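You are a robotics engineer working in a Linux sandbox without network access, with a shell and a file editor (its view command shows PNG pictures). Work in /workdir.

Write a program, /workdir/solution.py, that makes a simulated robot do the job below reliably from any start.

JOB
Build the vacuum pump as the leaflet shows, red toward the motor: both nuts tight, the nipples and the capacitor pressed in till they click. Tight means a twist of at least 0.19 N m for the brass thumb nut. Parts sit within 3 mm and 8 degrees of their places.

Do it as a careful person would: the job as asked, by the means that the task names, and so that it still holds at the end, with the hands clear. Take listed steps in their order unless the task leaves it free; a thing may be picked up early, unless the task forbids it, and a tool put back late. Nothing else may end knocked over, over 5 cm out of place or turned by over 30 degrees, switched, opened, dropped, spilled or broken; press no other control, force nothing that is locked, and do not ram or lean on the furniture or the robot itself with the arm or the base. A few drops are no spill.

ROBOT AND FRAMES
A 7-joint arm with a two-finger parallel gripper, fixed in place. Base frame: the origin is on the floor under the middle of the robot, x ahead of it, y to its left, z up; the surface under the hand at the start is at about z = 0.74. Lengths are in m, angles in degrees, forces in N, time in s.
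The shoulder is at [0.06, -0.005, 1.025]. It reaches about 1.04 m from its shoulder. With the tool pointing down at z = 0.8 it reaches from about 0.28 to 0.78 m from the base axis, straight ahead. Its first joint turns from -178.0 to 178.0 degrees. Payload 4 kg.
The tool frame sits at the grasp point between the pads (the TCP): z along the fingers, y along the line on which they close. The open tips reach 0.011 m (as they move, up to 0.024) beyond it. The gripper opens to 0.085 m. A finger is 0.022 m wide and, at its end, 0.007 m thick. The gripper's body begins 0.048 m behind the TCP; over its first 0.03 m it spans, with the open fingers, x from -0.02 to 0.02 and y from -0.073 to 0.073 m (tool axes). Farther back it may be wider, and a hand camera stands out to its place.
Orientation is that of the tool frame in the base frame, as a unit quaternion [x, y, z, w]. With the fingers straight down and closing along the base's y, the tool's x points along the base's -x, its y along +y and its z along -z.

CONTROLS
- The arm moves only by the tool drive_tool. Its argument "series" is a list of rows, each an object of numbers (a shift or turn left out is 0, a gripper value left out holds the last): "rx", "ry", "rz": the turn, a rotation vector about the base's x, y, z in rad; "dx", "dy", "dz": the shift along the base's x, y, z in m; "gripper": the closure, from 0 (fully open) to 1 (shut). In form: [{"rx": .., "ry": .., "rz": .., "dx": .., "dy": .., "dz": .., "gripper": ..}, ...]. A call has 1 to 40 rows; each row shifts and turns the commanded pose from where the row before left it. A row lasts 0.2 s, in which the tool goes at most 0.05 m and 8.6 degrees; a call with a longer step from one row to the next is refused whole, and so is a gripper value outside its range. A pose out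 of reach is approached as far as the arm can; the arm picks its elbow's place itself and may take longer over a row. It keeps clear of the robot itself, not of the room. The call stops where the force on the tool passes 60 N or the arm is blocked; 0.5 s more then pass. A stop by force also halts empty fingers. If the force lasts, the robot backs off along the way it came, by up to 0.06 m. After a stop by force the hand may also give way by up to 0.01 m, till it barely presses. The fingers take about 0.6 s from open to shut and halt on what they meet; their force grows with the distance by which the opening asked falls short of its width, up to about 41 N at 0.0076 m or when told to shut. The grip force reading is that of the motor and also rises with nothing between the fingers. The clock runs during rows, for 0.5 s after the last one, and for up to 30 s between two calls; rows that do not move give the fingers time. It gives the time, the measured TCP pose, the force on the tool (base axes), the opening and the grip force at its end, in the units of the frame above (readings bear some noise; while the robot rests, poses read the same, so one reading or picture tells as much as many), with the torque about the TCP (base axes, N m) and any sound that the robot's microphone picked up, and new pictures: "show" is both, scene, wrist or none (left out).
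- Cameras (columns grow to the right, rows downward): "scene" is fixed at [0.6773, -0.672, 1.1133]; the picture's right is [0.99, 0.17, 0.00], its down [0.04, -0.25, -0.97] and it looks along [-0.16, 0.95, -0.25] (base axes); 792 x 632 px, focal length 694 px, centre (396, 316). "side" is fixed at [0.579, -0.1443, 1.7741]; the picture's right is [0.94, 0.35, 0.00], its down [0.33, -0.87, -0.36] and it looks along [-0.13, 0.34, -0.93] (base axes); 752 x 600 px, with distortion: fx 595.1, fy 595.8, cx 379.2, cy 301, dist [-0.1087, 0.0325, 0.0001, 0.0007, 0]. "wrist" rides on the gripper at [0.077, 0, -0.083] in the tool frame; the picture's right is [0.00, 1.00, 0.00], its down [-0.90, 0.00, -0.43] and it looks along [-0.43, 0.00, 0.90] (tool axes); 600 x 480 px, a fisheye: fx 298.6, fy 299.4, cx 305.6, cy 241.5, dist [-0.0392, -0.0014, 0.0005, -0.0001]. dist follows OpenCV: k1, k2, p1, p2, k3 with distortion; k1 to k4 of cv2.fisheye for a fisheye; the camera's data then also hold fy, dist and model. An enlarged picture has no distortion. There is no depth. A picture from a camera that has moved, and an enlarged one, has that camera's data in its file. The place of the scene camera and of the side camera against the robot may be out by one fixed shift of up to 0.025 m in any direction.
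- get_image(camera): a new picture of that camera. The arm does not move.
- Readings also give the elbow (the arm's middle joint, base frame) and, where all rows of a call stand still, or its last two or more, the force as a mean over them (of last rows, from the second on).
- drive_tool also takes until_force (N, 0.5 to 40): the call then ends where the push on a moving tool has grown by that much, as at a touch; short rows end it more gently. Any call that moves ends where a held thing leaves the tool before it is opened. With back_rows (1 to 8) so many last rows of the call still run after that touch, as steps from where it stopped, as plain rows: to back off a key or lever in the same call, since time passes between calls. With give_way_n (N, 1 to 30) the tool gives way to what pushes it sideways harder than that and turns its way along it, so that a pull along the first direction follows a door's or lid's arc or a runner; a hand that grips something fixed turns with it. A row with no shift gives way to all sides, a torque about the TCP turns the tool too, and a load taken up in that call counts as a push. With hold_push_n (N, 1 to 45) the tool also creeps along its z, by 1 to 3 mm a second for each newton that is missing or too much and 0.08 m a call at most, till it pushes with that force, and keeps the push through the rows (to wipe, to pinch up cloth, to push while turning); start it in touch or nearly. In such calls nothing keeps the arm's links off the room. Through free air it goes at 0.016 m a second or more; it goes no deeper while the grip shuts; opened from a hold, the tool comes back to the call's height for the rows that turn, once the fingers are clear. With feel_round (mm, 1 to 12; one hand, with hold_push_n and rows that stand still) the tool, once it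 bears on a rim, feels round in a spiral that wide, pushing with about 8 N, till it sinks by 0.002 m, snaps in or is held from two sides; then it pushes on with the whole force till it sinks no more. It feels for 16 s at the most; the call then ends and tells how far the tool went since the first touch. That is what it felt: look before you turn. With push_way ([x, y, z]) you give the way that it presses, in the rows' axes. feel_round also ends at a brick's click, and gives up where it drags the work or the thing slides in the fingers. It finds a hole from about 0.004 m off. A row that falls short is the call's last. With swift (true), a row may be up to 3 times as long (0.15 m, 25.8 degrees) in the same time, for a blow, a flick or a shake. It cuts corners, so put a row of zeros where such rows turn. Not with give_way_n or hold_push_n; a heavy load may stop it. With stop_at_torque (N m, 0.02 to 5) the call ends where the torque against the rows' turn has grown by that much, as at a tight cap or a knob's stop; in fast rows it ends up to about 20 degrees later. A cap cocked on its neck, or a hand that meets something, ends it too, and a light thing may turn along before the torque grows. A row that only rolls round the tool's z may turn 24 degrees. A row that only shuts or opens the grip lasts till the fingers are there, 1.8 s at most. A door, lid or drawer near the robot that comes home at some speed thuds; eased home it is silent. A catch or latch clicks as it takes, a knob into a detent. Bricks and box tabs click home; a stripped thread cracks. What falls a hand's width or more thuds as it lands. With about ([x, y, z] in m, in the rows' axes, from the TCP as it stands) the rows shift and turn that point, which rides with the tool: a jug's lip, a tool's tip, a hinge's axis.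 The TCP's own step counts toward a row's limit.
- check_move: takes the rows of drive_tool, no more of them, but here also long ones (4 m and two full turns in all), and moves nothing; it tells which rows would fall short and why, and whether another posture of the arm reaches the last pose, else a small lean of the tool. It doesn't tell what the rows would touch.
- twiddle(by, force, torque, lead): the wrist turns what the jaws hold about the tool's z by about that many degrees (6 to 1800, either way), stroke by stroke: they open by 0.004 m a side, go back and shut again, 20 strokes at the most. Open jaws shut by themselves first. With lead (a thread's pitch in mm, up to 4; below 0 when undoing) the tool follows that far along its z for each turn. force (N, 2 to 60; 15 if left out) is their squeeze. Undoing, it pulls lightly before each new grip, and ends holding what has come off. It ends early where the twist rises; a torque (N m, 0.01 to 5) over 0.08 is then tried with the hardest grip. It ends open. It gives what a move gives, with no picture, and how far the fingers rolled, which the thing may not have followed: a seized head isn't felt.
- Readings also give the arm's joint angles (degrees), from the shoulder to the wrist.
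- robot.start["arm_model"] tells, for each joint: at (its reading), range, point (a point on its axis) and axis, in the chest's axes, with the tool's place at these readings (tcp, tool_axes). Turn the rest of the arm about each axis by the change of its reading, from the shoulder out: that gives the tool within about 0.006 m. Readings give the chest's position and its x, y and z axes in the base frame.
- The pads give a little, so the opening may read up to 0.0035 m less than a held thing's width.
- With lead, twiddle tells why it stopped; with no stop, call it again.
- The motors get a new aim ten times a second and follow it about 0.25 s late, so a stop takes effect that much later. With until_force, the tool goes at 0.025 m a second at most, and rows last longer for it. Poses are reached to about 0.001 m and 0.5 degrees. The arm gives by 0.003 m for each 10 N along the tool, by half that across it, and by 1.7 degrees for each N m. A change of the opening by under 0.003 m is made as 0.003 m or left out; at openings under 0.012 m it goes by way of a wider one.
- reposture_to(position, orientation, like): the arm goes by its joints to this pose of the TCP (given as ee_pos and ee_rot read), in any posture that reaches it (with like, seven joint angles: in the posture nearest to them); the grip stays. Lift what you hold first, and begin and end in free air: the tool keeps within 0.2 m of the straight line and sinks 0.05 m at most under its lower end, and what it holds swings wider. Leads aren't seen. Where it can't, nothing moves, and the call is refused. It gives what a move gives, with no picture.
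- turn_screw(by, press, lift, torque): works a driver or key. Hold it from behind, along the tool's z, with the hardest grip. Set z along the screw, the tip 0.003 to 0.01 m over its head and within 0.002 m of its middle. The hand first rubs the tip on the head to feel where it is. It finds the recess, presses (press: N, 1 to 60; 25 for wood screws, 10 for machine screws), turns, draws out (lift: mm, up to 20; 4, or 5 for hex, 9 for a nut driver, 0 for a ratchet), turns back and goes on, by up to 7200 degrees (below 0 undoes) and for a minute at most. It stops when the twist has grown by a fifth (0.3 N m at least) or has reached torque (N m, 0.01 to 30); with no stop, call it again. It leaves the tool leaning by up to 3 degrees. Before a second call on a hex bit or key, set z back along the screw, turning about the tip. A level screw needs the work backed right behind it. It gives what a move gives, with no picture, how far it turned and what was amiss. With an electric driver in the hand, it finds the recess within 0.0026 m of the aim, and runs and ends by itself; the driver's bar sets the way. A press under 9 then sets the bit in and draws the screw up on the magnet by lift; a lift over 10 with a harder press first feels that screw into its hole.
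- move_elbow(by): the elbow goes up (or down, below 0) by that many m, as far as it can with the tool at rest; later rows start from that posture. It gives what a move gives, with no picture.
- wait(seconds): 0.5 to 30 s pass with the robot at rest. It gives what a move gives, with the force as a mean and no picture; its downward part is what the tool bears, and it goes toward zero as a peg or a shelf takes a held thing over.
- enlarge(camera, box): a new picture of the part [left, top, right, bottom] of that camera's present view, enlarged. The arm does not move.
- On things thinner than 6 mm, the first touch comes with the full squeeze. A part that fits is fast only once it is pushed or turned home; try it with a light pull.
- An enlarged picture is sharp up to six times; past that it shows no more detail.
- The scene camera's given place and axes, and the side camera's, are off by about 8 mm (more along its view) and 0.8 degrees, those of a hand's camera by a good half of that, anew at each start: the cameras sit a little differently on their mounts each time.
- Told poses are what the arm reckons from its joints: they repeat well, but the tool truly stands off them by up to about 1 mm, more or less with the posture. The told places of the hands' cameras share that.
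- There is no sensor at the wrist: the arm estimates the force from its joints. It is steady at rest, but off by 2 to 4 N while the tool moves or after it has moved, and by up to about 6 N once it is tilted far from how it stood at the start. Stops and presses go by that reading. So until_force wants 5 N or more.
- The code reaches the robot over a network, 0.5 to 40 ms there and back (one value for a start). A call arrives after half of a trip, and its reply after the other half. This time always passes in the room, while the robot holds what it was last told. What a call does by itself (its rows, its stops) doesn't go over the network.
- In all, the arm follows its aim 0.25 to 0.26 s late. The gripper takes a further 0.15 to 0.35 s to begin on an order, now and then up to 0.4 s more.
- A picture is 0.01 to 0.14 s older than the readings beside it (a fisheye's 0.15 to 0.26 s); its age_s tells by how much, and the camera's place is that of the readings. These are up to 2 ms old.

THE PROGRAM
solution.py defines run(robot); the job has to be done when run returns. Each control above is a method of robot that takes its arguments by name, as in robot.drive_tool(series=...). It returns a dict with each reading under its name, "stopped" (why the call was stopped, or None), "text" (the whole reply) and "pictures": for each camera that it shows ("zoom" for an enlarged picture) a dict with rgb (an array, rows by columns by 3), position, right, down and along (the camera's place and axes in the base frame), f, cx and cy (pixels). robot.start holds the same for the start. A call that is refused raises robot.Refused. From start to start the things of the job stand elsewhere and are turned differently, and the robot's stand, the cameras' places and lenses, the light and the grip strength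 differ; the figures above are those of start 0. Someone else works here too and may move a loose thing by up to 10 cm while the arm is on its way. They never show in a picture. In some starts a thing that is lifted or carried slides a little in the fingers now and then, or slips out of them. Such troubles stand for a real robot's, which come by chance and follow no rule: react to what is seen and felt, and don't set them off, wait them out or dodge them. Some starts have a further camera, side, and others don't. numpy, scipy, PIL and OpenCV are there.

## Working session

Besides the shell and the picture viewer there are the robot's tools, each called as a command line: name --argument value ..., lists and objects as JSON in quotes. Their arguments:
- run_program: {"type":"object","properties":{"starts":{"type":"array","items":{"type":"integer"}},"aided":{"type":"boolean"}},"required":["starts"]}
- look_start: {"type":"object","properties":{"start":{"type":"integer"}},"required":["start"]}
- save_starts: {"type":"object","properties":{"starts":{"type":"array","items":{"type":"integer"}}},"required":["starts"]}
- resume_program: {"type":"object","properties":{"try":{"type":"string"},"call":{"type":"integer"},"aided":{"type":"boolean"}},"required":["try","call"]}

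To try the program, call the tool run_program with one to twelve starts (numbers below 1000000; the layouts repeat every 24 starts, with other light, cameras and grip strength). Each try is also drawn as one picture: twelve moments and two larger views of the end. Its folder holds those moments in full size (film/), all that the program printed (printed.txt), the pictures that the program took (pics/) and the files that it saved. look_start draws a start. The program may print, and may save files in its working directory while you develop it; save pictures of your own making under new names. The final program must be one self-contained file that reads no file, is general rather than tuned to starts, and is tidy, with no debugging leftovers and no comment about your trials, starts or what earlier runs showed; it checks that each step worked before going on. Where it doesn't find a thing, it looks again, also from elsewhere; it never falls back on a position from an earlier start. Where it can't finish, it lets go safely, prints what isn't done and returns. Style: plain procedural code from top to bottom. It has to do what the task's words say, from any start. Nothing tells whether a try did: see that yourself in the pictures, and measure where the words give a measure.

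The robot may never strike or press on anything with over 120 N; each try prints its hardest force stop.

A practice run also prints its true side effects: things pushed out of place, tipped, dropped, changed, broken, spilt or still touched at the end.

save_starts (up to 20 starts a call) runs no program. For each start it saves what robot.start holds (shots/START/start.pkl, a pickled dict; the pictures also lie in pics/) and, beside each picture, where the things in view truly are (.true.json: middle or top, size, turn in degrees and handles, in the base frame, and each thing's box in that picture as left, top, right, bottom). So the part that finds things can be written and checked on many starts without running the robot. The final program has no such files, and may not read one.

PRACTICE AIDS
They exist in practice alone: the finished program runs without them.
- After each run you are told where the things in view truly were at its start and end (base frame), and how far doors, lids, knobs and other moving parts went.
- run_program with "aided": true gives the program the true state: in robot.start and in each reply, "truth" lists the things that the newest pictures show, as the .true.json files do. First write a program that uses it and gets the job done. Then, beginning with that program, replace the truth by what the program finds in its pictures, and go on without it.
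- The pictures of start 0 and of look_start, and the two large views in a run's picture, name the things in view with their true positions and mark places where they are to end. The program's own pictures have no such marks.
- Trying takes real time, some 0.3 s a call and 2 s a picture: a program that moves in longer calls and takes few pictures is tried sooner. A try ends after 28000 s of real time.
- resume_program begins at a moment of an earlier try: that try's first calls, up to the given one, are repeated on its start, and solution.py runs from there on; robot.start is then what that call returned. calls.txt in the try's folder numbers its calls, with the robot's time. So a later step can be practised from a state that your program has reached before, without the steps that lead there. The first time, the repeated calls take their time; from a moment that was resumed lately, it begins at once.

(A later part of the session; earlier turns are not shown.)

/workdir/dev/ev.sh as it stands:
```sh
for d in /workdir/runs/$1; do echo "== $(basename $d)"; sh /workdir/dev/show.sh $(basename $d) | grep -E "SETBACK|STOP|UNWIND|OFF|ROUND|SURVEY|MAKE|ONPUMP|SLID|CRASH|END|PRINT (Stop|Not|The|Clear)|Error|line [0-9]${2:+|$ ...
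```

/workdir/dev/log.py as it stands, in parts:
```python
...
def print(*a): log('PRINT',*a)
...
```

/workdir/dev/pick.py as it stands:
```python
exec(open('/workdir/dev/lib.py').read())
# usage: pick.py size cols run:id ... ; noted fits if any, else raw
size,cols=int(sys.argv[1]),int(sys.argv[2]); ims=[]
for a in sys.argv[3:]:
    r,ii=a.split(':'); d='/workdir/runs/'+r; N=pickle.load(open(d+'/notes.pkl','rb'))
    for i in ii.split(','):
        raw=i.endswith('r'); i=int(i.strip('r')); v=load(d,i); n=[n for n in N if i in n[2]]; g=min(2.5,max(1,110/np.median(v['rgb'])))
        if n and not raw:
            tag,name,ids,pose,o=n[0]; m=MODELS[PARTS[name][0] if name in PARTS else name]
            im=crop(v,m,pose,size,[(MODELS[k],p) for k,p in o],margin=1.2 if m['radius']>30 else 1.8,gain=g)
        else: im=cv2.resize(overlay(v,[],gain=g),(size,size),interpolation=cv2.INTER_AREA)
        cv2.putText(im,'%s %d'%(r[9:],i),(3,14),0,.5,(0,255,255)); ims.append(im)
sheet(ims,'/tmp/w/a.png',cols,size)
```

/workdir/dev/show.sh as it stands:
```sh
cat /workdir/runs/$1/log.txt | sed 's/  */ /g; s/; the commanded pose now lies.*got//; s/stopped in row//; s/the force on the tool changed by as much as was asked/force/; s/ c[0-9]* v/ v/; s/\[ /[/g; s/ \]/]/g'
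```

run_program --starts '[0,4,25,30,57,58]'

```text
start 0: the program ran to its end; ended at 1130 s after 704 calls; force stops 0; side effects: none; picture: runs/024_start0/film.png
truly, at the start (base frame, m): piston middle [0.405, 0.227, 0.759], turned -62.0 degrees; diaphragm middle [0.409, 0.583, 0.759], turned -138.0 degrees; chamber plate middle [0.289, 0.462, 0.756], turned -45.0 degrees; valve plate middle [0.216, 0.416, 0.755], turned 116.0 degrees; red valve middle [0.432, 0.192, 0.757], turned 124.0 degrees; blue valve middle [0.479, 0.215, 0.757], turned 78.0 degrees; pump gasket middle [0.455, 0.444, 0.759], turned -45.0 degrees; pump head middle [0.692, 0.111, 0.76], turned 9.0 degrees; steel collar middle [0.898, 0.065, 0.754], turned -12.0 degrees; steel collar middle [0.641, -0.004, 0.754], turned -72.0 degrees; brass thumb nut middle [0.719, 0.285, 0.757], turned -157.0 degrees; brass thumb nut middle [0.791, 0.015, 0.757], turned 111.0 degrees; red hose nipple middle [0.581, -0.003, 0.758], turned 46.0 degrees; blue hose nipple middle [0.706, 0.013, 0.758], turned -42.0 degrees; motor capacitor middle [0.743, -0.039, 0.762], turned 70.0 degrees; pump body middle [0.551, 0.278, 0.809], turned -45.0 degrees
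truly, at the end (base frame, m): piston middle [0.565, 0.243, 0.797], turned -148.0 degrees; diaphragm middle [0.565, 0.243, 0.813], turned 135.0 degrees; chamber plate middle [0.565, 0.243, 0.815], turned 134.0 degrees; valve plate middle [0.564, 0.242, 0.826], turned -45.0 degrees; red valve middle [0.556, 0.251, 0.832], turned 52.0 degrees; blue valve middle [0.572, 0.233, 0.834], turned -22.0 degrees; pump gasket middle [0.455, 0.444, 0.759], turned -45.0 degrees; pump head middle [0.692, 0.111, 0.76], turned 9.0 degrees; steel collar middle [0.898, 0.065, 0.754], turned -12.0 degrees; steel collar middle [0.641, -0.004, 0.754], turned -72.0 degrees; brass thumb nut middle [0.719, 0.285, 0.757], turned -157.0 degrees; brass thumb nut middle [0.791, 0.015, 0.757], turned 111.0 degrees; red hose nipple middle [0.58, -0.002, 0.758], turned 135.0 degrees; blue hose nipple middle [0.707, 0.014, 0.758], turned 45.0 degrees; motor capacitor middle [0.744, -0.039, 0.763], turned -17.0 degrees

start 4: the program ran to its end; ended at 1241 s after 632 calls; force stops 0; side effects: none; picture: runs/024_start4/film.png
truly, at the start (base frame, m): piston middle [0.467, 0.23, 0.759], turned 139.0 degrees; diaphragm middle [0.221, 0.546, 0.757], turned 132.0 degrees; chamber plate middle [0.296, 0.395, 0.756], turned -41.0 degrees; valve plate middle [0.167, 0.461, 0.755], turned 140.0 degrees; red valve middle [0.359, 0.252, 0.757], turned 123.0 degrees; blue valve middle [0.395, 0.353, 0.757], turned 20.0 degrees; pump gasket middle [0.42, 0.479, 0.759], turned -45.0 degrees; pump head middle [0.715, 0.183, 0.76], turned 138.0 degrees; steel collar middle [0.484, 0.102, 0.754], turned -3.0 degrees; steel collar middle [0.668, -0.008, 0.754], turned 140.0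 degrees; brass thumb nut middle [0.641, 0.362, 0.757], turned -178.0 degrees; brass thumb nut middle [0.6, 0.023, 0.757], turned -175.0 degrees; red hose nipple middle [0.752, 0.081, 0.758], turned -40.0 degrees; blue hose nipple middle [0.636, -0.041, 0.758], turned 121.0 degrees; motor capacitor middle [0.627, 0.077, 0.762], turned 62.0 degrees; pump body middle [0.515, 0.313, 0.809], turned -45.0 degrees
truly, at the end (base frame, m): piston middle [0.53, 0.278, 0.797], turned 61.0 degrees; diaphragm middle [0.53, 0.278, 0.813], turned -45.0 degrees; chamber plate middle [0.43, 0.318, 0.786], turned -162.0 degrees; valve plate middle [0.167, 0.461, 0.755], turned 140.0 degrees; red valve middle [0.359, 0.252, 0.757], turned 123.0 degrees; blue valve middle [0.395, 0.353, 0.757], turned 20.0 degrees; pump gasket middle [0.42, 0.479, 0.759], turned -45.0 degrees; pump head middle [0.715, 0.183, 0.76], turned 138.0 degrees; steel collar middle [0.484, 0.102, 0.754], turned -3.0 degrees; steel collar middle [0.668, -0.008, 0.754], turned 140.0 degrees; brass thumb nut middle [0.641, 0.362, 0.757], turned -178.0 degrees; brass thumb nut middle [0.6, 0.023, 0.757], turned -175.0 degrees; red hose nipple middle [0.753, 0.082, 0.758], turned 49.0 degrees; blue hose nipple middle [0.637, -0.041, 0.758], turned 34.0 degrees; motor capacitor middle [0.626, 0.078, 0.763], turned 144.0 degrees

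start 25: the program ran to its end; ended at 1092 s after 561 calls; force stops 0; side effects: none; picture: runs/024_start25/film.png
truly, at the start (base frame, m): piston middle [0.331, 0.208, 0.759], turned 121.0 degrees; diaphragm middle [0.324, 0.434, 0.763], turned 139.0 degrees; chamber plate middle [0.095, 0.516, 0.756], turned -82.0 degrees; valve plate middle [0.421, 0.153, 0.755], turned 41.0 degrees; red valve middle [0.404, 0.235, 0.757], turned -122.0 degrees; blue valve middle [0.314, 0.324, 0.757], turned -88.0 degrees; pump gasket middle [0.349, 0.48, 0.759], turned -45.0 degrees; pump head middle [0.629, 0.207, 0.76], turned -45.0 degrees; steel collar middle [0.641, -0.08, 0.744], turned -82.0 degrees; steel collar middle [0.61, 0.144, 0.754], turned 0.0 degrees; brass thumb nut middle [0.437, 0.074, 0.757], turned 71.0 degrees; brass thumb nut middle [0.545, 0.104, 0.757], turned 75.0 degrees; red hose nipple middle [0.716, 0.101, 0.758], turned -123.0 degrees; blue hose nipple middle [0.487, -0.002, 0.758], turned -50.0 degrees; motor capacitor middle [0.763, 0.131, 0.763], turned -160.0 degrees; pump body middle [0.445, 0.313, 0.809], turned -45.0 degrees
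truly, at the end (base frame, m): piston middle [0.459, 0.278, 0.797], turned 46.0 degrees; diaphragm middle [0.565, 0.361, 0.757], turned 165.0 degrees; chamber plate middle [0.095, 0.516, 0.756], turned -82.0 degrees; valve plate middle [0.421, 0.153, 0.755], turned 41.0 degrees; red valve middle [0.404, 0.235, 0.757], turned -122.0 degrees; blue valve middle [0.314, 0.324, 0.757], turned -88.0 degrees; pump gasket middle [0.349, 0.48, 0.759], turned -45.0 degrees; pump head middle [0.629, 0.207, 0.76], turned -45.0 degrees; steel collar middle [0.641, -0.08, 0.744], turned -82.0 degrees; steel collar middle [0.61, 0.144, 0.754], turned 0.0 degrees; brass thumb nut middle [0.437, 0.074, 0.757], turned 71.0 degrees; brass thumb nut middle [0.545, 0.104, 0.757], turned 75.0 degrees; red hose nipple middle [0.716, 0.101, 0.758], turned -123.0 degrees; blue hose nipple middle [0.487, -0.002, 0.758], turned -50.0 degrees; motor capacitor middle [0.763, 0.131, 0.763], turned -160.0 degrees

start 30: the program ran to its end; ended at 1909 s after 1048 calls; force stops 0; side effects: none; picture: runs/024_start30/film.png
truly, at the start (base frame, m): piston middle [0.304, 0.38, 0.759], turned -75.0 degrees; diaphragm middle [0.232, 0.533, 0.757], turned 104.0 degrees; chamber plate middle [0.122, 0.672, 0.756], turned 110.0 degrees; valve plate middle [0.366, 0.284, 0.755], turned 96.0 degrees; red valve middle [0.38, 0.399, 0.757], turned -42.0 degrees; blue valve middle [0.337, 0.431, 0.757], turned 19.0 degrees; pump gasket middle [0.349, 0.621, 0.759], turned -45.0 degrees; pump head middle [0.629, 0.349, 0.76], turned -45.0 degrees; steel collar middle [0.528, 0.264, 0.754], turned -125.0 degrees; steel collar middle [0.701, 0.238, 0.754], turned -109.0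 degrees; brass thumb nut middle [0.509, 0.352, 0.757], turned -72.0 degrees; brass thumb nut middle [0.567, 0.078, 0.757], turned 99.0 degrees; red hose nipple middle [0.613, 0.123, 0.758], turned 143.0 degrees; blue hose nipple middle [0.69, 0.283, 0.758], turned -131.0 degrees; motor capacitor middle [0.626, 0.276, 0.762], turned 55.0 degrees; blue plug middle [0.791, -0.042, 0.746], turned 135.0 degrees
truly, at the end (base frame, m): piston middle [0.459, 0.419, 0.797], turned 0.0 degrees; diaphragm middle [0.459, 0.419, 0.813], turned 135.0 degrees; chamber plate middle [0.459, 0.42, 0.815], turned 135.0 degrees; valve plate middle [0.459, 0.42, 0.826], turned 135.0 degrees; red valve middle [0.451, 0.428, 0.832], turned 21.0 degrees; blue valve middle [0.468, 0.411, 0.832], turned 94.0 degrees; pump gasket middle [0.459, 0.419, 0.832], turned -45.0 degrees; pump head middle [0.459, 0.419, 0.844], turned -45.0 degrees; steel collar middle [0.472, 0.391, 0.851], turned -56.0 degrees; steel collar middle [0.431, 0.447, 0.851], turned -6.0 degrees; brass thumb nut middle [0.509, 0.352, 0.757], turned -72.0 degrees; brass thumb nut middle [0.567, 0.078, 0.757], turned 99.0 degrees; red hose nipple middle [0.614, 0.124, 0.758], turned 54.0 degrees; blue hose nipple middle [0.689, 0.284, 0.758], turned 140.0 degrees; motor capacitor middle [0.625, 0.277, 0.763], turned 135.0 degrees; blue plug middle [0.791, -0.042, 0.746], turned 135.0 degrees
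truly, parts that move: door lever turns from 0 (shut) to 40 (open) degrees: -0 at the start, -0 to -0 on the way, -0 at the end

start 57: the program ran to its end; ended at 1269 s after 681 calls; force stops 0; side effects: none; picture: runs/024_start57/film.png
truly, at the start (base frame, m): piston middle [0.438, 0.377, 0.759], turned -45.0 degrees; diaphragm middle [0.428, 0.527, 0.766], turned 173.0 degrees; chamber plate middle [0.452, 0.19, 0.756], turned -120.0 degrees; valve plate middle [0.267, 0.395, 0.755], turned 39.0 degrees; red valve middle [0.495, 0.279, 0.757], turned -34.0 degrees; blue valve middle [0.439, 0.295, 0.757], turned 28.0 degrees; pump gasket middle [0.491, 0.479, 0.759], turned -45.0 degrees; pump head middle [0.718, -0.062, 0.76], turned -151.0 degrees; steel collar middle [0.609, 0.158, 0.754], turned -156.0 degrees; steel collar middle [0.606, 0.026, 0.754], turned -29.0 degrees; brass thumb nut middle [0.36, 0.295, 0.757], turned -10.0 degrees; brass thumb nut middle [0.703, 0.038, 0.757], turned -33.0 degrees; red hose nipple middle [0.807, 0.004, 0.758], turned 98.0 degrees; blue hose nipple middle [0.781, 0.111, 0.758], turned 85.0 degrees; motor capacitor middle [0.851, 0.076, 0.762], turned 16.0 degrees
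truly, at the end (base frame, m): piston middle [0.601, 0.278, 0.797], turned -137.0 degrees; diaphragm middle [0.6, 0.277, 0.813], turned 135.0 degrees; chamber plate middle [0.601, 0.278, 0.815], turned 135.0 degrees; valve plate middle [0.6, 0.278, 0.826], turned -45.0 degrees; red valve middle [0.592, 0.286, 0.832], turned -10.0 degrees; blue valve middle [0.608, 0.269, 0.832], turned -149.0 degrees; pump gasket middle [0.6, 0.277, 0.832], turned 135.0 degrees; pump head middle [0.6, 0.277, 0.844], turned -45.0 degrees; steel collar middle [0.573, 0.306, 0.851], turned -54.0 degrees; steel collar middle [0.636, 0.193, 0.754], turned -62.0 degrees; brass thumb nut middle [0.36, 0.295, 0.757], turned -10.0 degrees; brass thumb nut middle [0.703, 0.038, 0.757], turned -33.0 degrees; red hose nipple middle [0.807, 0.006, 0.758], turned 74.0 degrees; blue hose nipple middle [0.782, 0.112, 0.758], turned 47.0 degrees; motor capacitor middle [0.852, 0.076, 0.763], turned 12.0 degrees; pump body middle [0.586, 0.313, 0.809], turned -45.0 degrees

start 58: the program ran to its end; ended at 1088 s after 573 calls; force stops 0; side effects: none; picture: runs/024_start58/film.png
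truly, at the start (base frame, m): piston middle [0.44, 0.273, 0.759], turned -136.0 degrees; diaphragm middle [0.387, 0.413, 0.757], turned -140.0 degrees; chamber plate middle [0.294, 0.447, 0.756], turned 41.0 degrees; valve plate middle [0.422, 0.124, 0.755], turned -31.0 degrees; red valve middle [0.469, 0.247, 0.757], turned -123.0 degrees; blue valve middle [0.475, 0.163, 0.757], turned 67.0 degrees; pump gasket middle [0.491, 0.409, 0.759], turned -45.0 degrees; pump head middle [0.77, 0.136, 0.76], turned -45.0 degrees; steel collar middle [0.484, 0.077, 0.754], turned 41.0 degrees; steel collar middle [0.701, -0.056, 0.754], turned 6.0 degrees; brass thumb nut middle [0.655, 0.078, 0.757], turned 24.0 degrees; brass thumb nut middle [0.917, 0.063, 0.757], turned 61.0 degrees; red hose nipple middle [0.743, 0.08, 0.758], turned -17.0 degrees; blue hose nipple middle [0.873, 0.005, 0.758], turned 119.0 degrees; motor capacitor middle [0.757, -0.023, 0.762], turned -46.0 degrees; pump body middle [0.586, 0.243, 0.809], turned -45.0 degrees
truly, at the end (base frame, m): piston middle [0.6, 0.207, 0.797], turned 61.0 degrees; diaphragm middle [0.567, 0.287, 0.799], turned 153.0 degrees; chamber plate middle [0.294, 0.447, 0.756], turned 41.0 degrees; valve plate middle [0.422, 0.124, 0.755], turned -31.0 degrees; red valve middle [0.446, 0.232, 0.757], turned 9.0 degrees; blue valve middle [0.475, 0.163, 0.757], turned 67.0 degrees; pump gasket middle [0.491, 0.409, 0.759], turned -45.0 degrees; pump head middle [0.77, 0.136, 0.76], turned -45.0 degrees; steel collar middle [0.484, 0.077, 0.754], turned 41.0 degrees; steel collar middle [0.701, -0.056, 0.754], turned 6.0 degrees; brass thumb nut middle [0.656, 0.078, 0.757], turned 24.0 degrees; brass thumb nut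 middle [0.917, 0.063, 0.757], turned 61.0 degrees; red hose nipple middle [0.744, 0.082, 0.758], turned 71.0 degrees; blue hose nipple middle [0.874, 0.005, 0.758], turned 31.0 degrees; motor capacitor middle [0.759, -0.023, 0.763], turned 19.0 degrees
```

```bash
cd /workdir; for s in 0 4 25; do W=125 sh dev/ev.sh "024_start$s" | head -34; done
```

```text
== 024_start0
[83 v24] SURVEY []
[126 v27] SETBACK piston it is no longer where it was
[376 v69] STOP DROP blue valve 12 14 [14. 1. 124.]
[376 v69] SETBACK blue valve it slipped out of the fingers
[390 v73] ONPUMP 0.36 [12.67 -5.87 93.86 19.83 7.32 44.31]
[413 v77] ROUND ['blue valve']
[434 v89] SURVEY []
[482 v93] ROUND ['blue valve']
[503 v105] SURVEY ['blue valve']
[503 v105] SETBACK blue valve it is nowhere to be seen
[537 v107] ROUND ['blue valve']
[555 v111] ONPUMP 0.37 [12.78 -6.07 93.78 20.04 7.36 44.29]
[575 v115] ROUND ['blue valve']
[597 v127] SURVEY ['blue valve']
[597 v127] SETBACK blue valve it is nowhere to be seen
[640 v129] ROUND ['blue valve']
[657 v133] ONPUMP 0.38 [12.63 -5.85 93.53 20.03 7.57 44.33]
[676 v137] ROUND ['blue valve']
[700 v149] SURVEY ['blue valve']
[700 v149] SETBACK blue valve it is nowhere to be seen
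[741 v151] ROUND ['blue valve']
[758 v155] ONPUMP 0.38 [12.57 -5.96 93.89 19.89 7.68 44.36]
[778 v159] ROUND ['blue valve']
[802 v171] SURVEY ['blue valve']
[802 v171] SETBACK blue valve it is nowhere to be seen
[840 v173] ROUND ['blue valve']
[855 v177] ONPUMP 0.38 [12.73 -5.82 93.43 20.19 7.55 44.31]
[875 v181] ROUND ['blue valve']
[897 v193] SURVEY ['blue valve']
[897 v193] SETBACK blue valve it is nowhere to be seen
[938 v195] ROUND ['blue valve']
[953 v199] ONPUMP 0.37 [12.59 -5.59 93.53 20.39 7.48 44.27]
[974 v203] ROUND ['blue valve']
== 024_start4
[84 v24] SURVEY []
[235 v43] STOP DROP chamber plate 17 27 [-72. -5. 166.]
[235 v43] SETBACK chamber plate it slipped out of the fingers
[251 v47] ROUND ['chamber plate']
[276 v51] ONPUMP 0.03 [-19.22 -3.04 102.41 -7.06 25.07 -144.59]
[306 v55] ROUND ['chamber plate']
[339 v67] SURVEY ['chamber plate']
[339 v67] SETBACK chamber plate it is nowhere to be seen
[379 v69] ROUND ['chamber plate']
[400 v73] ONPUMP 0.04 [32.46 9.74 59. 0. 0. 89.94]
[434 v77] ROUND ['chamber plate']
[466 v89] SURVEY ['chamber plate']
[466 v89] SETBACK chamber plate it is nowhere to be seen
[511 v91] ROUND ['chamber plate']
[533 v95] ONPUMP 0.06 [31.68 10.59 60.83 10.57 -3.45 89.44]
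[566 v99] ROUND ['chamber plate']
[601 v111] SURVEY []
[658 v117] ROUND ['chamber plate']
[692 v129] SURVEY ['chamber plate']
[692 v129] SETBACK chamber plate it is nowhere to be seen
[732 v131] ROUND ['chamber plate']
[754 v135] ONPUMP 0.03 [-1.61 -5.63 66.27 4.29 5.99 167.09]
[787 v139] ROUND ['chamber plate']
[820 v151] SURVEY ['chamber plate']
[820 v151] SETBACK chamber plate it is nowhere to be seen
[864 v153] ROUND ['chamber plate']
[885 v157] ONPUMP 0.04 [32.4 9.86 59. 0. 0. 90.02]
[916 v161] ROUND ['chamber plate']
[951 v173] SURVEY ['chamber plate']
[951 v173] SETBACK chamber plate it is nowhere to be seen
[991 v175] ROUND ['chamber plate']
[1011 v179] ONPUMP 0.04 [33.52 10.28 59. -0. 0. 70.37]
[1043 v183] ROUND ['chamber plate']
== 024_start25
[81 v24] SURVEY ['red nipple']
[185 v36] STOP DROP diaphragm 29 40 [-51. 14. 166.]
[185 v36] SETBACK diaphragm it slipped out of the fingers
[202 v40] ROUND ['diaphragm', 'red nipple']
[240 v44] ONPUMP 0.0 [7.84 -48.41 100.67 -24.39 -11.2 67.17]
[270 v48] ROUND ['diaphragm', 'red nipple']
[320 v60] SURVEY ['diaphragm']
[320 v60] SETBACK diaphragm it is nowhere to be seen
[361 v62] ROUND ['diaphragm']
[380 v66] ONPUMP 0.0 [-16.05 -33.41 98.91 4.86 11.65 115.72]
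[413 v70] ROUND ['diaphragm']
[440 v82] SURVEY ['diaphragm']
[440 v82] SETBACK diaphragm it is nowhere to be seen
[486 v84] ROUND ['diaphragm']
[506 v88] ONPUMP 0.0 [-8.94 -34.98 98.58 -16.27 1.45 74.89]
[541 v92] ROUND ['diaphragm']
[570 v104] SURVEY ['diaphragm']
[570 v104] SETBACK diaphragm it is nowhere to be seen
[614 v106] ROUND ['diaphragm']
[632 v110] ONPUMP 0.0 [23.73 -31.75 96.42 3.47 2.27 84.57]
[667 v114] ROUND ['diaphragm']
[683 v118] OFF [-0.45 -3.12 -0.19 0.04 -0.14 -0.05] [-28.8 4.4 -24.3 109.4 -25. 60.6 82.3]
[696 v126] SURVEY ['diaphragm']
[696 v126] SETBACK diaphragm it is nowhere to be seen
[738 v128] ROUND ['diaphragm']
[756 v132] ONPUMP 0.0 [14.39 -7.14 99.17 10.06 19.76 124.67]
[790 v136] ROUND ['diaphragm']
[817 v148] SURVEY ['diaphragm']
[817 v148] SETBACK diaphragm it is nowhere to be seen
[862 v150] ROUND ['diaphragm']
[882 v154] ONPUMP 0.0 [-15.58 -33.86 98.47 5.56 12.57 115.65]
[912 v158] ROUND ['diaphragm']
[939 v170] SURVEY ['diaphragm']
```

```bash
cd /workdir && W=125 sh dev/ev.sh "024_start58" | head -24; W=125 sh dev/ev.sh "024_start57" | tail -42 | head -26; W=125 sh dev/ev.sh "024_start30" | head -70 | tail -50
```

```text
== 024_start58
[83 v24] SURVEY []
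[133 v27] STOP DROP piston 5 24 [-93. -28. 109.]
[133 v27] SETBACK piston it slipped out of the fingers
[150 v31] ROUND []
[237 v43] STOP DROP diaphragm 19 27 [-50. 13. 171.]
[237 v43] SETBACK diaphragm it slipped out of the fingers
[254 v47] ROUND ['diaphragm']
[273 v51] ONPUMP 0.03 [-53.43 1.4 65.2 -9.3 -6.91 76.7]
[301 v55] ROUND ['diaphragm']
[331 v67] SURVEY ['diaphragm']
[331 v67] SETBACK diaphragm it is nowhere to be seen
[372 v69] ROUND ['diaphragm']
[389 v73] ONPUMP 0.04 [-15.77 3.05 97.7 -8.98 15.16 143.75]
[419 v77] ROUND ['diaphragm']
[448 v89] SURVEY ['diaphragm']
[448 v89] SETBACK diaphragm it is nowhere to be seen
[491 v91] ROUND ['diaphragm']
[509 v95] ONPUMP 0.03 [-15.91 3.14 96.94 -7.51 14.41 144.94]
[541 v99] ROUND ['diaphragm']
[571 v111] SURVEY ['diaphragm']
[571 v111] SETBACK diaphragm it is nowhere to be seen
[613 v113] ROUND ['diaphragm']
[615 v113] UNWIND [-68. -8.7 -147.9 109.1 -1.8 50. -15.6] [20.9 42.61 0. 68.42 0. 68.97 -65.85]
== 024_start57
[85 v24] SURVEY []
[229 v43] STOP  11: the held thing left the tool; the commanded pose is now the measured one | None [-0.7 0. -0.2]
[229 v43] SETBACK chamber plate it slipped out of the fingers
[245 v47] ROUND []
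[263 v50] STOP  3: the held thing left the tool; the commanded pose is now the measured one | None [-0.8 -0.6 -0.1]
[263 v50] SETBACK chamber plate it slipped out of the fingers
[280 v54] ROUND []
[383 v71] STOP DROP red valve 8 17 [-33. -19. 164.]
[383 v71] SETBACK red valve it slipped out of the fingers
[398 v75] ONPUMP 0.02 [2.82 -40.05 88.02 -72.67 72.4 67.12]
[418 v79] ROUND []
[512 v93] STOP None | thud [-1.6 -0.5 -0.4]
[513 v93] STOP DROP blue valve 7 16 [-37. -25. 164.]
[513 v93] SETBACK blue valve it slipped out of the fingers
[530 v97] ROUND []
[628 v109] ROUND []
[850 v139] STOP None | thud [-0.9 0.1 -1.]
[851 v139] STOP DROP collar 7 15 [9. -20. 158.]
[851 v139] SETBACK collar it slipped out of the fingers
[868 v143] ROUND []
[974 v157] STOP None | thud [-2.1 -0.6 0.1]
[976 v157] STOP DROP collar 15 23 [76. -28. 146.]
[976 v157] SETBACK collar it slipped out of the fingers
[990 v161] ONPUMP 0.83 [-39.14 0.44 96.59 1.07 0.56 44.98]
[1017 v163] SETBACK collar the fingers cannot get at it
[847 v153] SETBACK collar it is nowhere to be seen
[863 v155] ROUND []
[896 v161] ROUND []
[928 v167] ROUND []
[960 v173] ROUND ['collar']
[985 v185] SURVEY []
[1018 v185] UNWIND [58.6 69.2 33.5 1.9 -38.9 68. 10.4] [69.81 78.08 0. 24.33 -7. 32.92 9.69]
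[1044 v188] SETBACK collar the fingers cannot get at it
[1074 v193] ROUND ['collar']
[1104 v205] SURVEY []
[1169 v211] ROUND []
[1194 v215] ROUND ['collar']
[1221 v227] SURVEY []
[1284 v233] ROUND ['collar']
[1314 v245] SURVEY []
[1375 v250] ROUND []
[1375 v250] SETBACK collar it is nowhere to be seen
[1414 v255] ROUND []
[1441 v260] ROUND ['collar']
[1466 v272] SURVEY []
[1524 v278] ROUND ['collar']
[1551 v290] SURVEY []
[1614 v296] ROUND ['collar']
[1638 v308] SURVEY []
[1702 v314] ROUND ['collar']
[1702 v314] SETBACK collar it is nowhere to be seen
[1716 v316] ROUND []
[1757 v322] ROUND []
[1796 v328] ROUND []
[1817 v331] SETBACK collar it is no longer where it was
[1849 v337] ROUND ['collar']
[1879 v349] SURVEY []
[1879 v349] CRASH Traceback (most recent call last):
 File "solution.py", line 1872, in run
 File "solution.py", line 1832, in run
 File "solution.py", line 1800, in build_step
 File "solution.py", line 1559, in fetch
 File "solution.py", line 1279, in locate
 File "solution.py", line 1257, in confirm
 File "solution.py", line 1212, in look_closely
 File "solution.py", line 1206, in look_twice
 File "solution.py", line 860, in view_from
 File "solution.py", line 795, in try_travel
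 File "solution.py", line 646, in move
 File "solution.py", line 1886, in call
 File "solution.py", line 623, in call
 File "solution.py", line 1859, in keep_readings
 if SKIP_NUTS and reply['clock']>LIMIT: raise RuntimeError('too long')
RuntimeError: too long
[1879 v349] END real 2744
```

```bash
cd /workdir && python3 dev/pick.py 400 4 024_start0:70r,72r,73r 024_start4:44r,46r 024_start25:38r,39r 024_start58:45r,46r 024_start30:186,187,188; W=125 sh dev/ev.sh "024_start30" 'close|take' | awk -F'[[ ]' '$2>=640 && $2<=1050' | head -50; sh dev/ev.sh 024_start58 | tail -32 | grep -v -E 'ROUND|SURVEY|ONPUMP'
```

```text
[640 v118] SURVEY []
[683 v120] close collar 0.35 90
[695 v121] closer collar 0.26 84
[703 v123] ROUND []
[715 v125] close collar 0.37 100
[726 v127] closer collar 0.25 97
[734 v129] ROUND ['collar']
[760 v141] SURVEY []
[796 v143] close collar 0.44 90
[808 v145] closer collar 0.44 90
[815 v147] ROUND []
[829 v149] close collar 0.44 90
[839 v151] closer collar 0.23 90
[847 v153] ROUND ['collar']
[847 v153] SETBACK collar it is nowhere to be seen
[863 v155] ROUND []
[878 v157] close collar 0.44 90
[889 v159] closer collar 0.25 90
[896 v161] ROUND []
[910 v163] close collar 0.47 90
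[921 v165] closer collar 0.26 90
[928 v167] ROUND []
[941 v169] close collar 0.47 90
[952 v171] closer collar 0.32 90
[960 v173] ROUND ['collar']
[985 v185] SURVEY []
[1018 v185] UNWIND [58.6 69.2 33.5 1.9 -38.9 68. 10.4] [69.81 78.08 0. 24.33 -7. 32.92 9.69]
[1036 v187] close collar 0.56 90
[1044 v188] closer collar 0.54 90
[1044 v188] SETBACK collar the fingers cannot get at it
[448 v89] SETBACK diaphragm it is nowhere to be seen
[571 v111] SETBACK diaphragm it is nowhere to be seen
[615 v113] UNWIND [-68. -8.7 -147.9 109.1 -1.8 50. -15.6] [20.9 42.61 0. 68.42 0. 68.97 -65.85]
[701 v133] SETBACK diaphragm it is nowhere to be seen
[819 v155] SETBACK diaphragm it is nowhere to be seen
[934 v177] SETBACK diaphragm it is nowhere to be seen
[1055 v199] SETBACK diaphragm it is nowhere to be seen
[1055 v199] PRINT Stopped: the diaphragm could not be fitted.
[1088 v199] PRINT Not done: diaphragm, chamber plate, valve plate, red valve, blue valve, gasket, head, collar, collar, nut, nut, red nipple, blue nipple, capacitor
[1088 v199] END real 2016
```

View /tmp/w/a.png

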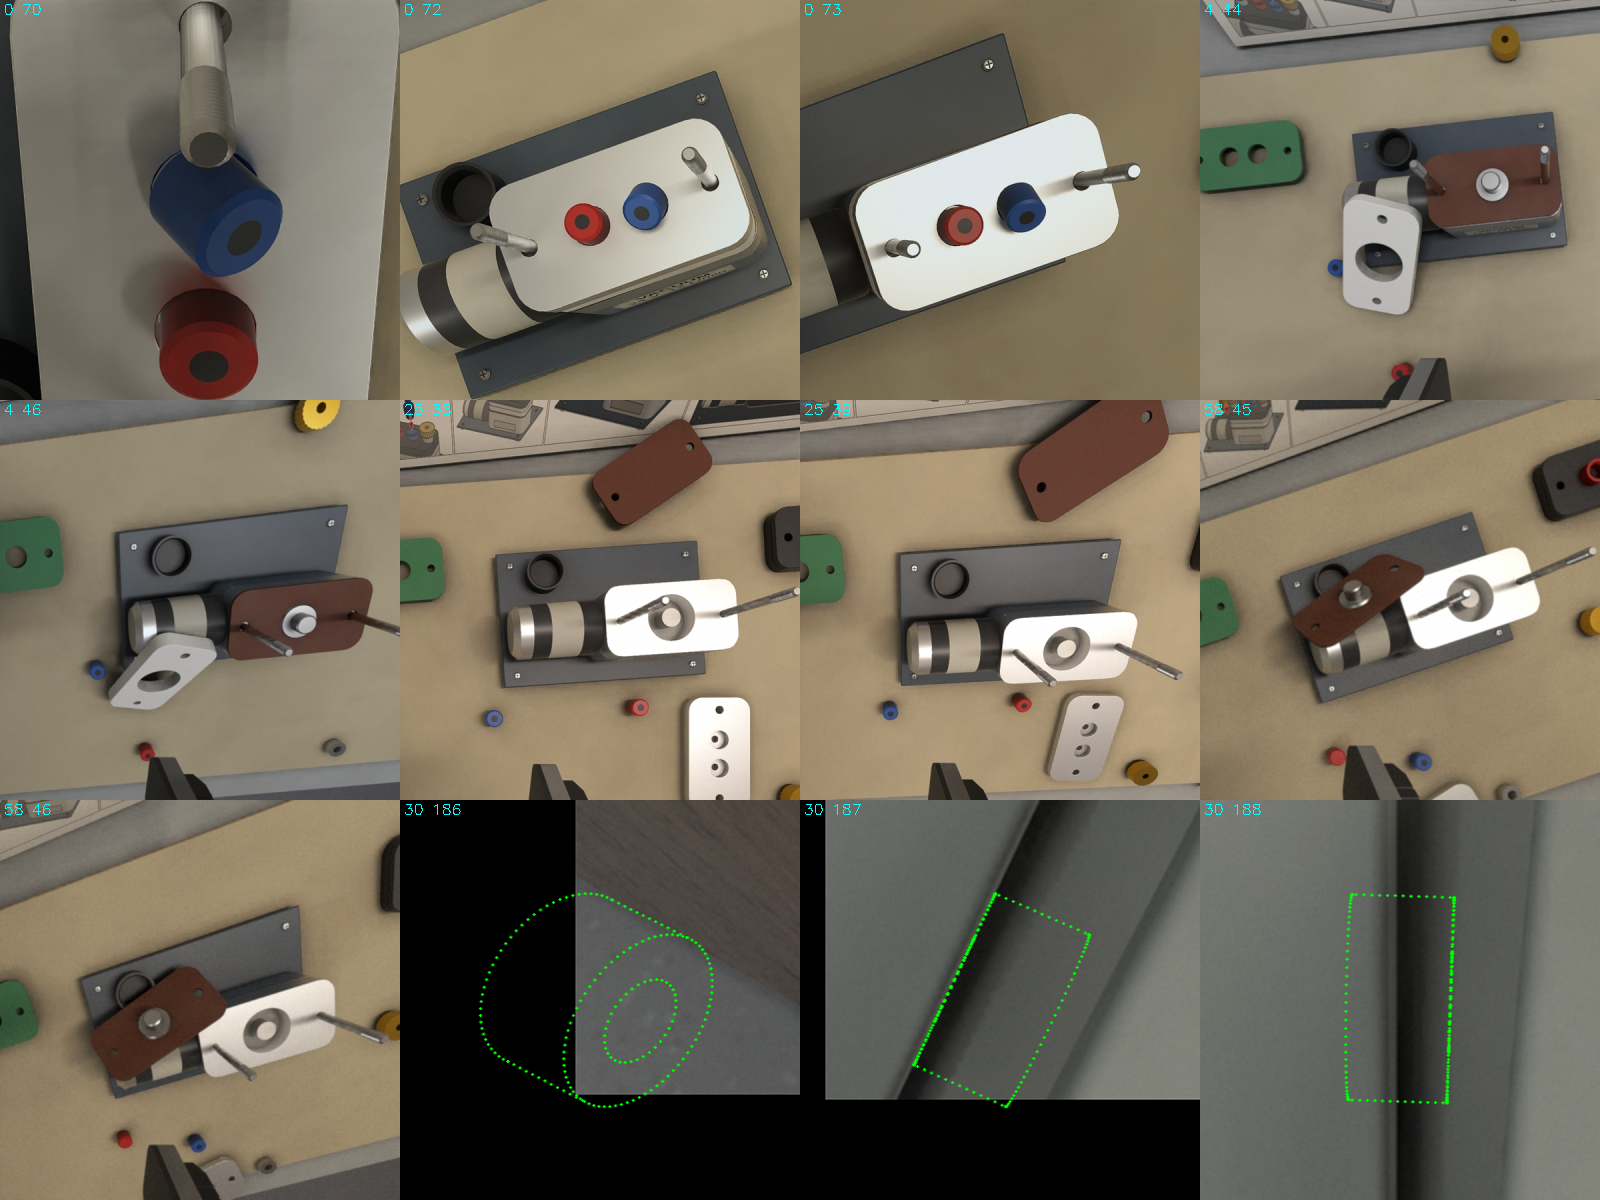

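```bash
cd /workdir && python3 - <<'EOF'
import re,glob
t=open('runs/024_start58/replies.txt').read()
for c,p,j in re.findall(r'clock: ([\d.]+)\nee_pos: (\[.*?\]).*?joint angles: (\[.*?\])',t,re.S):
    if 566<float(c)<640: print(c,p,j)
import numpy as np
for d in sorted(glob.glob('runs/02[0-4]_*')):
    J=np.array([eval(j) for j in re.findall(r'joint angles: (\[.*?\])',open(d+'/replies.txt').read())])
    print(d[5:],np.abs(J[:,2]).max(),J[:,5].min(),end=' | ')
EOF
echo; cat runs/02[013]_*/log.txt | grep -B1 " take " | grep -E "close" | sed 's/.*close[r]* //' | awk '{s=$(NF-1); n=$1; if (NF>3) n=$2; if (s<0.8) print n,s,$NF}' | sort | tr '\n' ';'
```

```text
566.4 [0.3019, 0.2963, 1.0515] [-12.0, -8.8, -55.1, 115.1, -11.3, 45.4, 8.3]
568.4 [0.1919, 0.4064, 1.0513] [-33.9, -10.9, -100.2, 107.6, -5.1, 46.4, -13.7]
569.7 [0.1923, 0.4057, 1.0513] [-46.1, -5.7, -117.4, 108.0, 4.4, 45.8, -22.0]
570.7 [0.1922, 0.4058, 1.0512] [-46.0, -5.7, -117.4, 108.0, 4.4, 45.8, -22.0]
602.5 [0.1923, 0.4062, 1.0819] [-43.4, -3.5, -116.5, 103.5, 7.1, 51.7, -24.1]
603.2 [0.1925, 0.406, 1.0816] [-43.5, -3.5, -116.5, 103.6, 7.1, 51.7, -24.1]
607.0 [0.2776, 0.3209, 1.0056] [-94.8, -6.1, -138.5, 111.5, -14.3, 51.3, 35.3]
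607.8 [0.2777, 0.3213, 1.0058] [-94.7, -6.1, -138.5, 111.4, -14.2, 51.3, 35.2]
608.8 [0.2777, 0.3213, 1.0059] [-94.7, -6.1, -138.5, 111.4, -14.2, 51.3, 35.2]
611.1 [0.0683, 0.3883, 1.0064] [-65.1, -5.1, -151.3, 111.6, 1.5, 49.2, -15.4]
612.0 [0.0688, 0.3883, 1.0063] [-65.2, -5.1, -151.3, 111.6, 1.4, 49.2, -15.2]
613.0 [0.0688, 0.3883, 1.0063] [-65.2, -5.1, -151.3, 111.6, 1.4, 49.2, -15.2]
614.2 [0.1006, 0.4009, 0.9995] [-68.1, -8.8, -147.9, 109.0, -1.9, 50.1, -15.5]
615.0 [0.1002, 0.4007, 0.9996] [-68.0, -8.7, -147.9, 109.1, -1.8, 50.0, -15.6]
617.9 [0.1002, 0.4009, 1.0549] [-65.3, -5.7, -146.1, 101.5, 0.2, 60.3, -17.2]
619.6 [0.1005, 0.4169, 1.0706] [-53.8, -6.5, -132.5, 99.4, -3.3, 59.8, -9.1]
626.4 [0.1044, 0.4622, 1.1101] [75.1, 3.5, -9.9, 96.5, 1.0, 54.9, -1.0]
632.1 [0.5993, 0.2081, 0.912] [32.9, 43.6, 23.8, 69.1, -17.1, 70.6, -54.2]
633.1 [0.5994, 0.2082, 0.9123] [32.9, 43.6, 23.8, 69.1, -17.1, 70.6, -54.2]
639.5 [0.5811, 0.1142, 0.9702] [14.9, 24.3, 6.3, 92.1, -7.7, 49.5, 16.5]
020_start1 85.0 20.2 | 020_start2 64.2 14.7 | 020_start3 56.7 20.7 | 020_start5 47.7 35.5 | 020_start6 45.5 21.8 | 020_start7 44.0 35.9 | 020_start8 65.0 1.8 | 020_start9 62.6 55.2 | 021_start10 59.4 11.5 | 021_start11 46.0 2.4 | 021_start3 57.3 14.8 | 021_start5 53.4 3.8 | 021_start7 57.3 31.9 | 021_start8 65.0 2.3 | 021_start9 62.6 9.3 | 022_start0 47.5 23.4 | 022_start25 75.2 24.7 | 022_start26 45.9 7.2 | 022_start30 62.3 24.7 | 022_start4 59.6 33.1 | 022_start7 55.4 2.5 | 023_start48 70.9 2.9 | 023_start49 64.4 22.5 | 023_start50 51.1 13.7 | 023_start51 79.7 12.2 | 023_start52 64.0 30.4 | 023_start53 58.4 2.3 | 024_start0 65.7 27.4 | 024_start25 75.2 24.6 | 024_start30 95.9 22.5 | 024_start4 73.0 32.8 | 024_start57 58.6 10.2 | 024_start58 151.3 22.1 | 
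capacitor 0.72 89;capacitor 0.75 0;capacitor 0.75 90;capacitor 0.77 90;collar 0.7 0;collar 0.72 90;collar 0.76 90;collar 0.77 0;collar 0.79 90;nipple 0.74 90;nipple 0.74 90;nipple 0.75 0;nipple 0.75 0;nipple 0.76 0;nipple 0.77 90;nipple 0.79 0;nipple 0.79 90;plate 0.72 0;plate 0.77 0;plate 0.77 0;plate 0.77 0;plate 0.78 0;plate 0.78 0;plate 0.78 0;plate 0.78 0;valve 0.69 90;valve 0.72 0;valve 0.74 90;valve 0.75 0;
```

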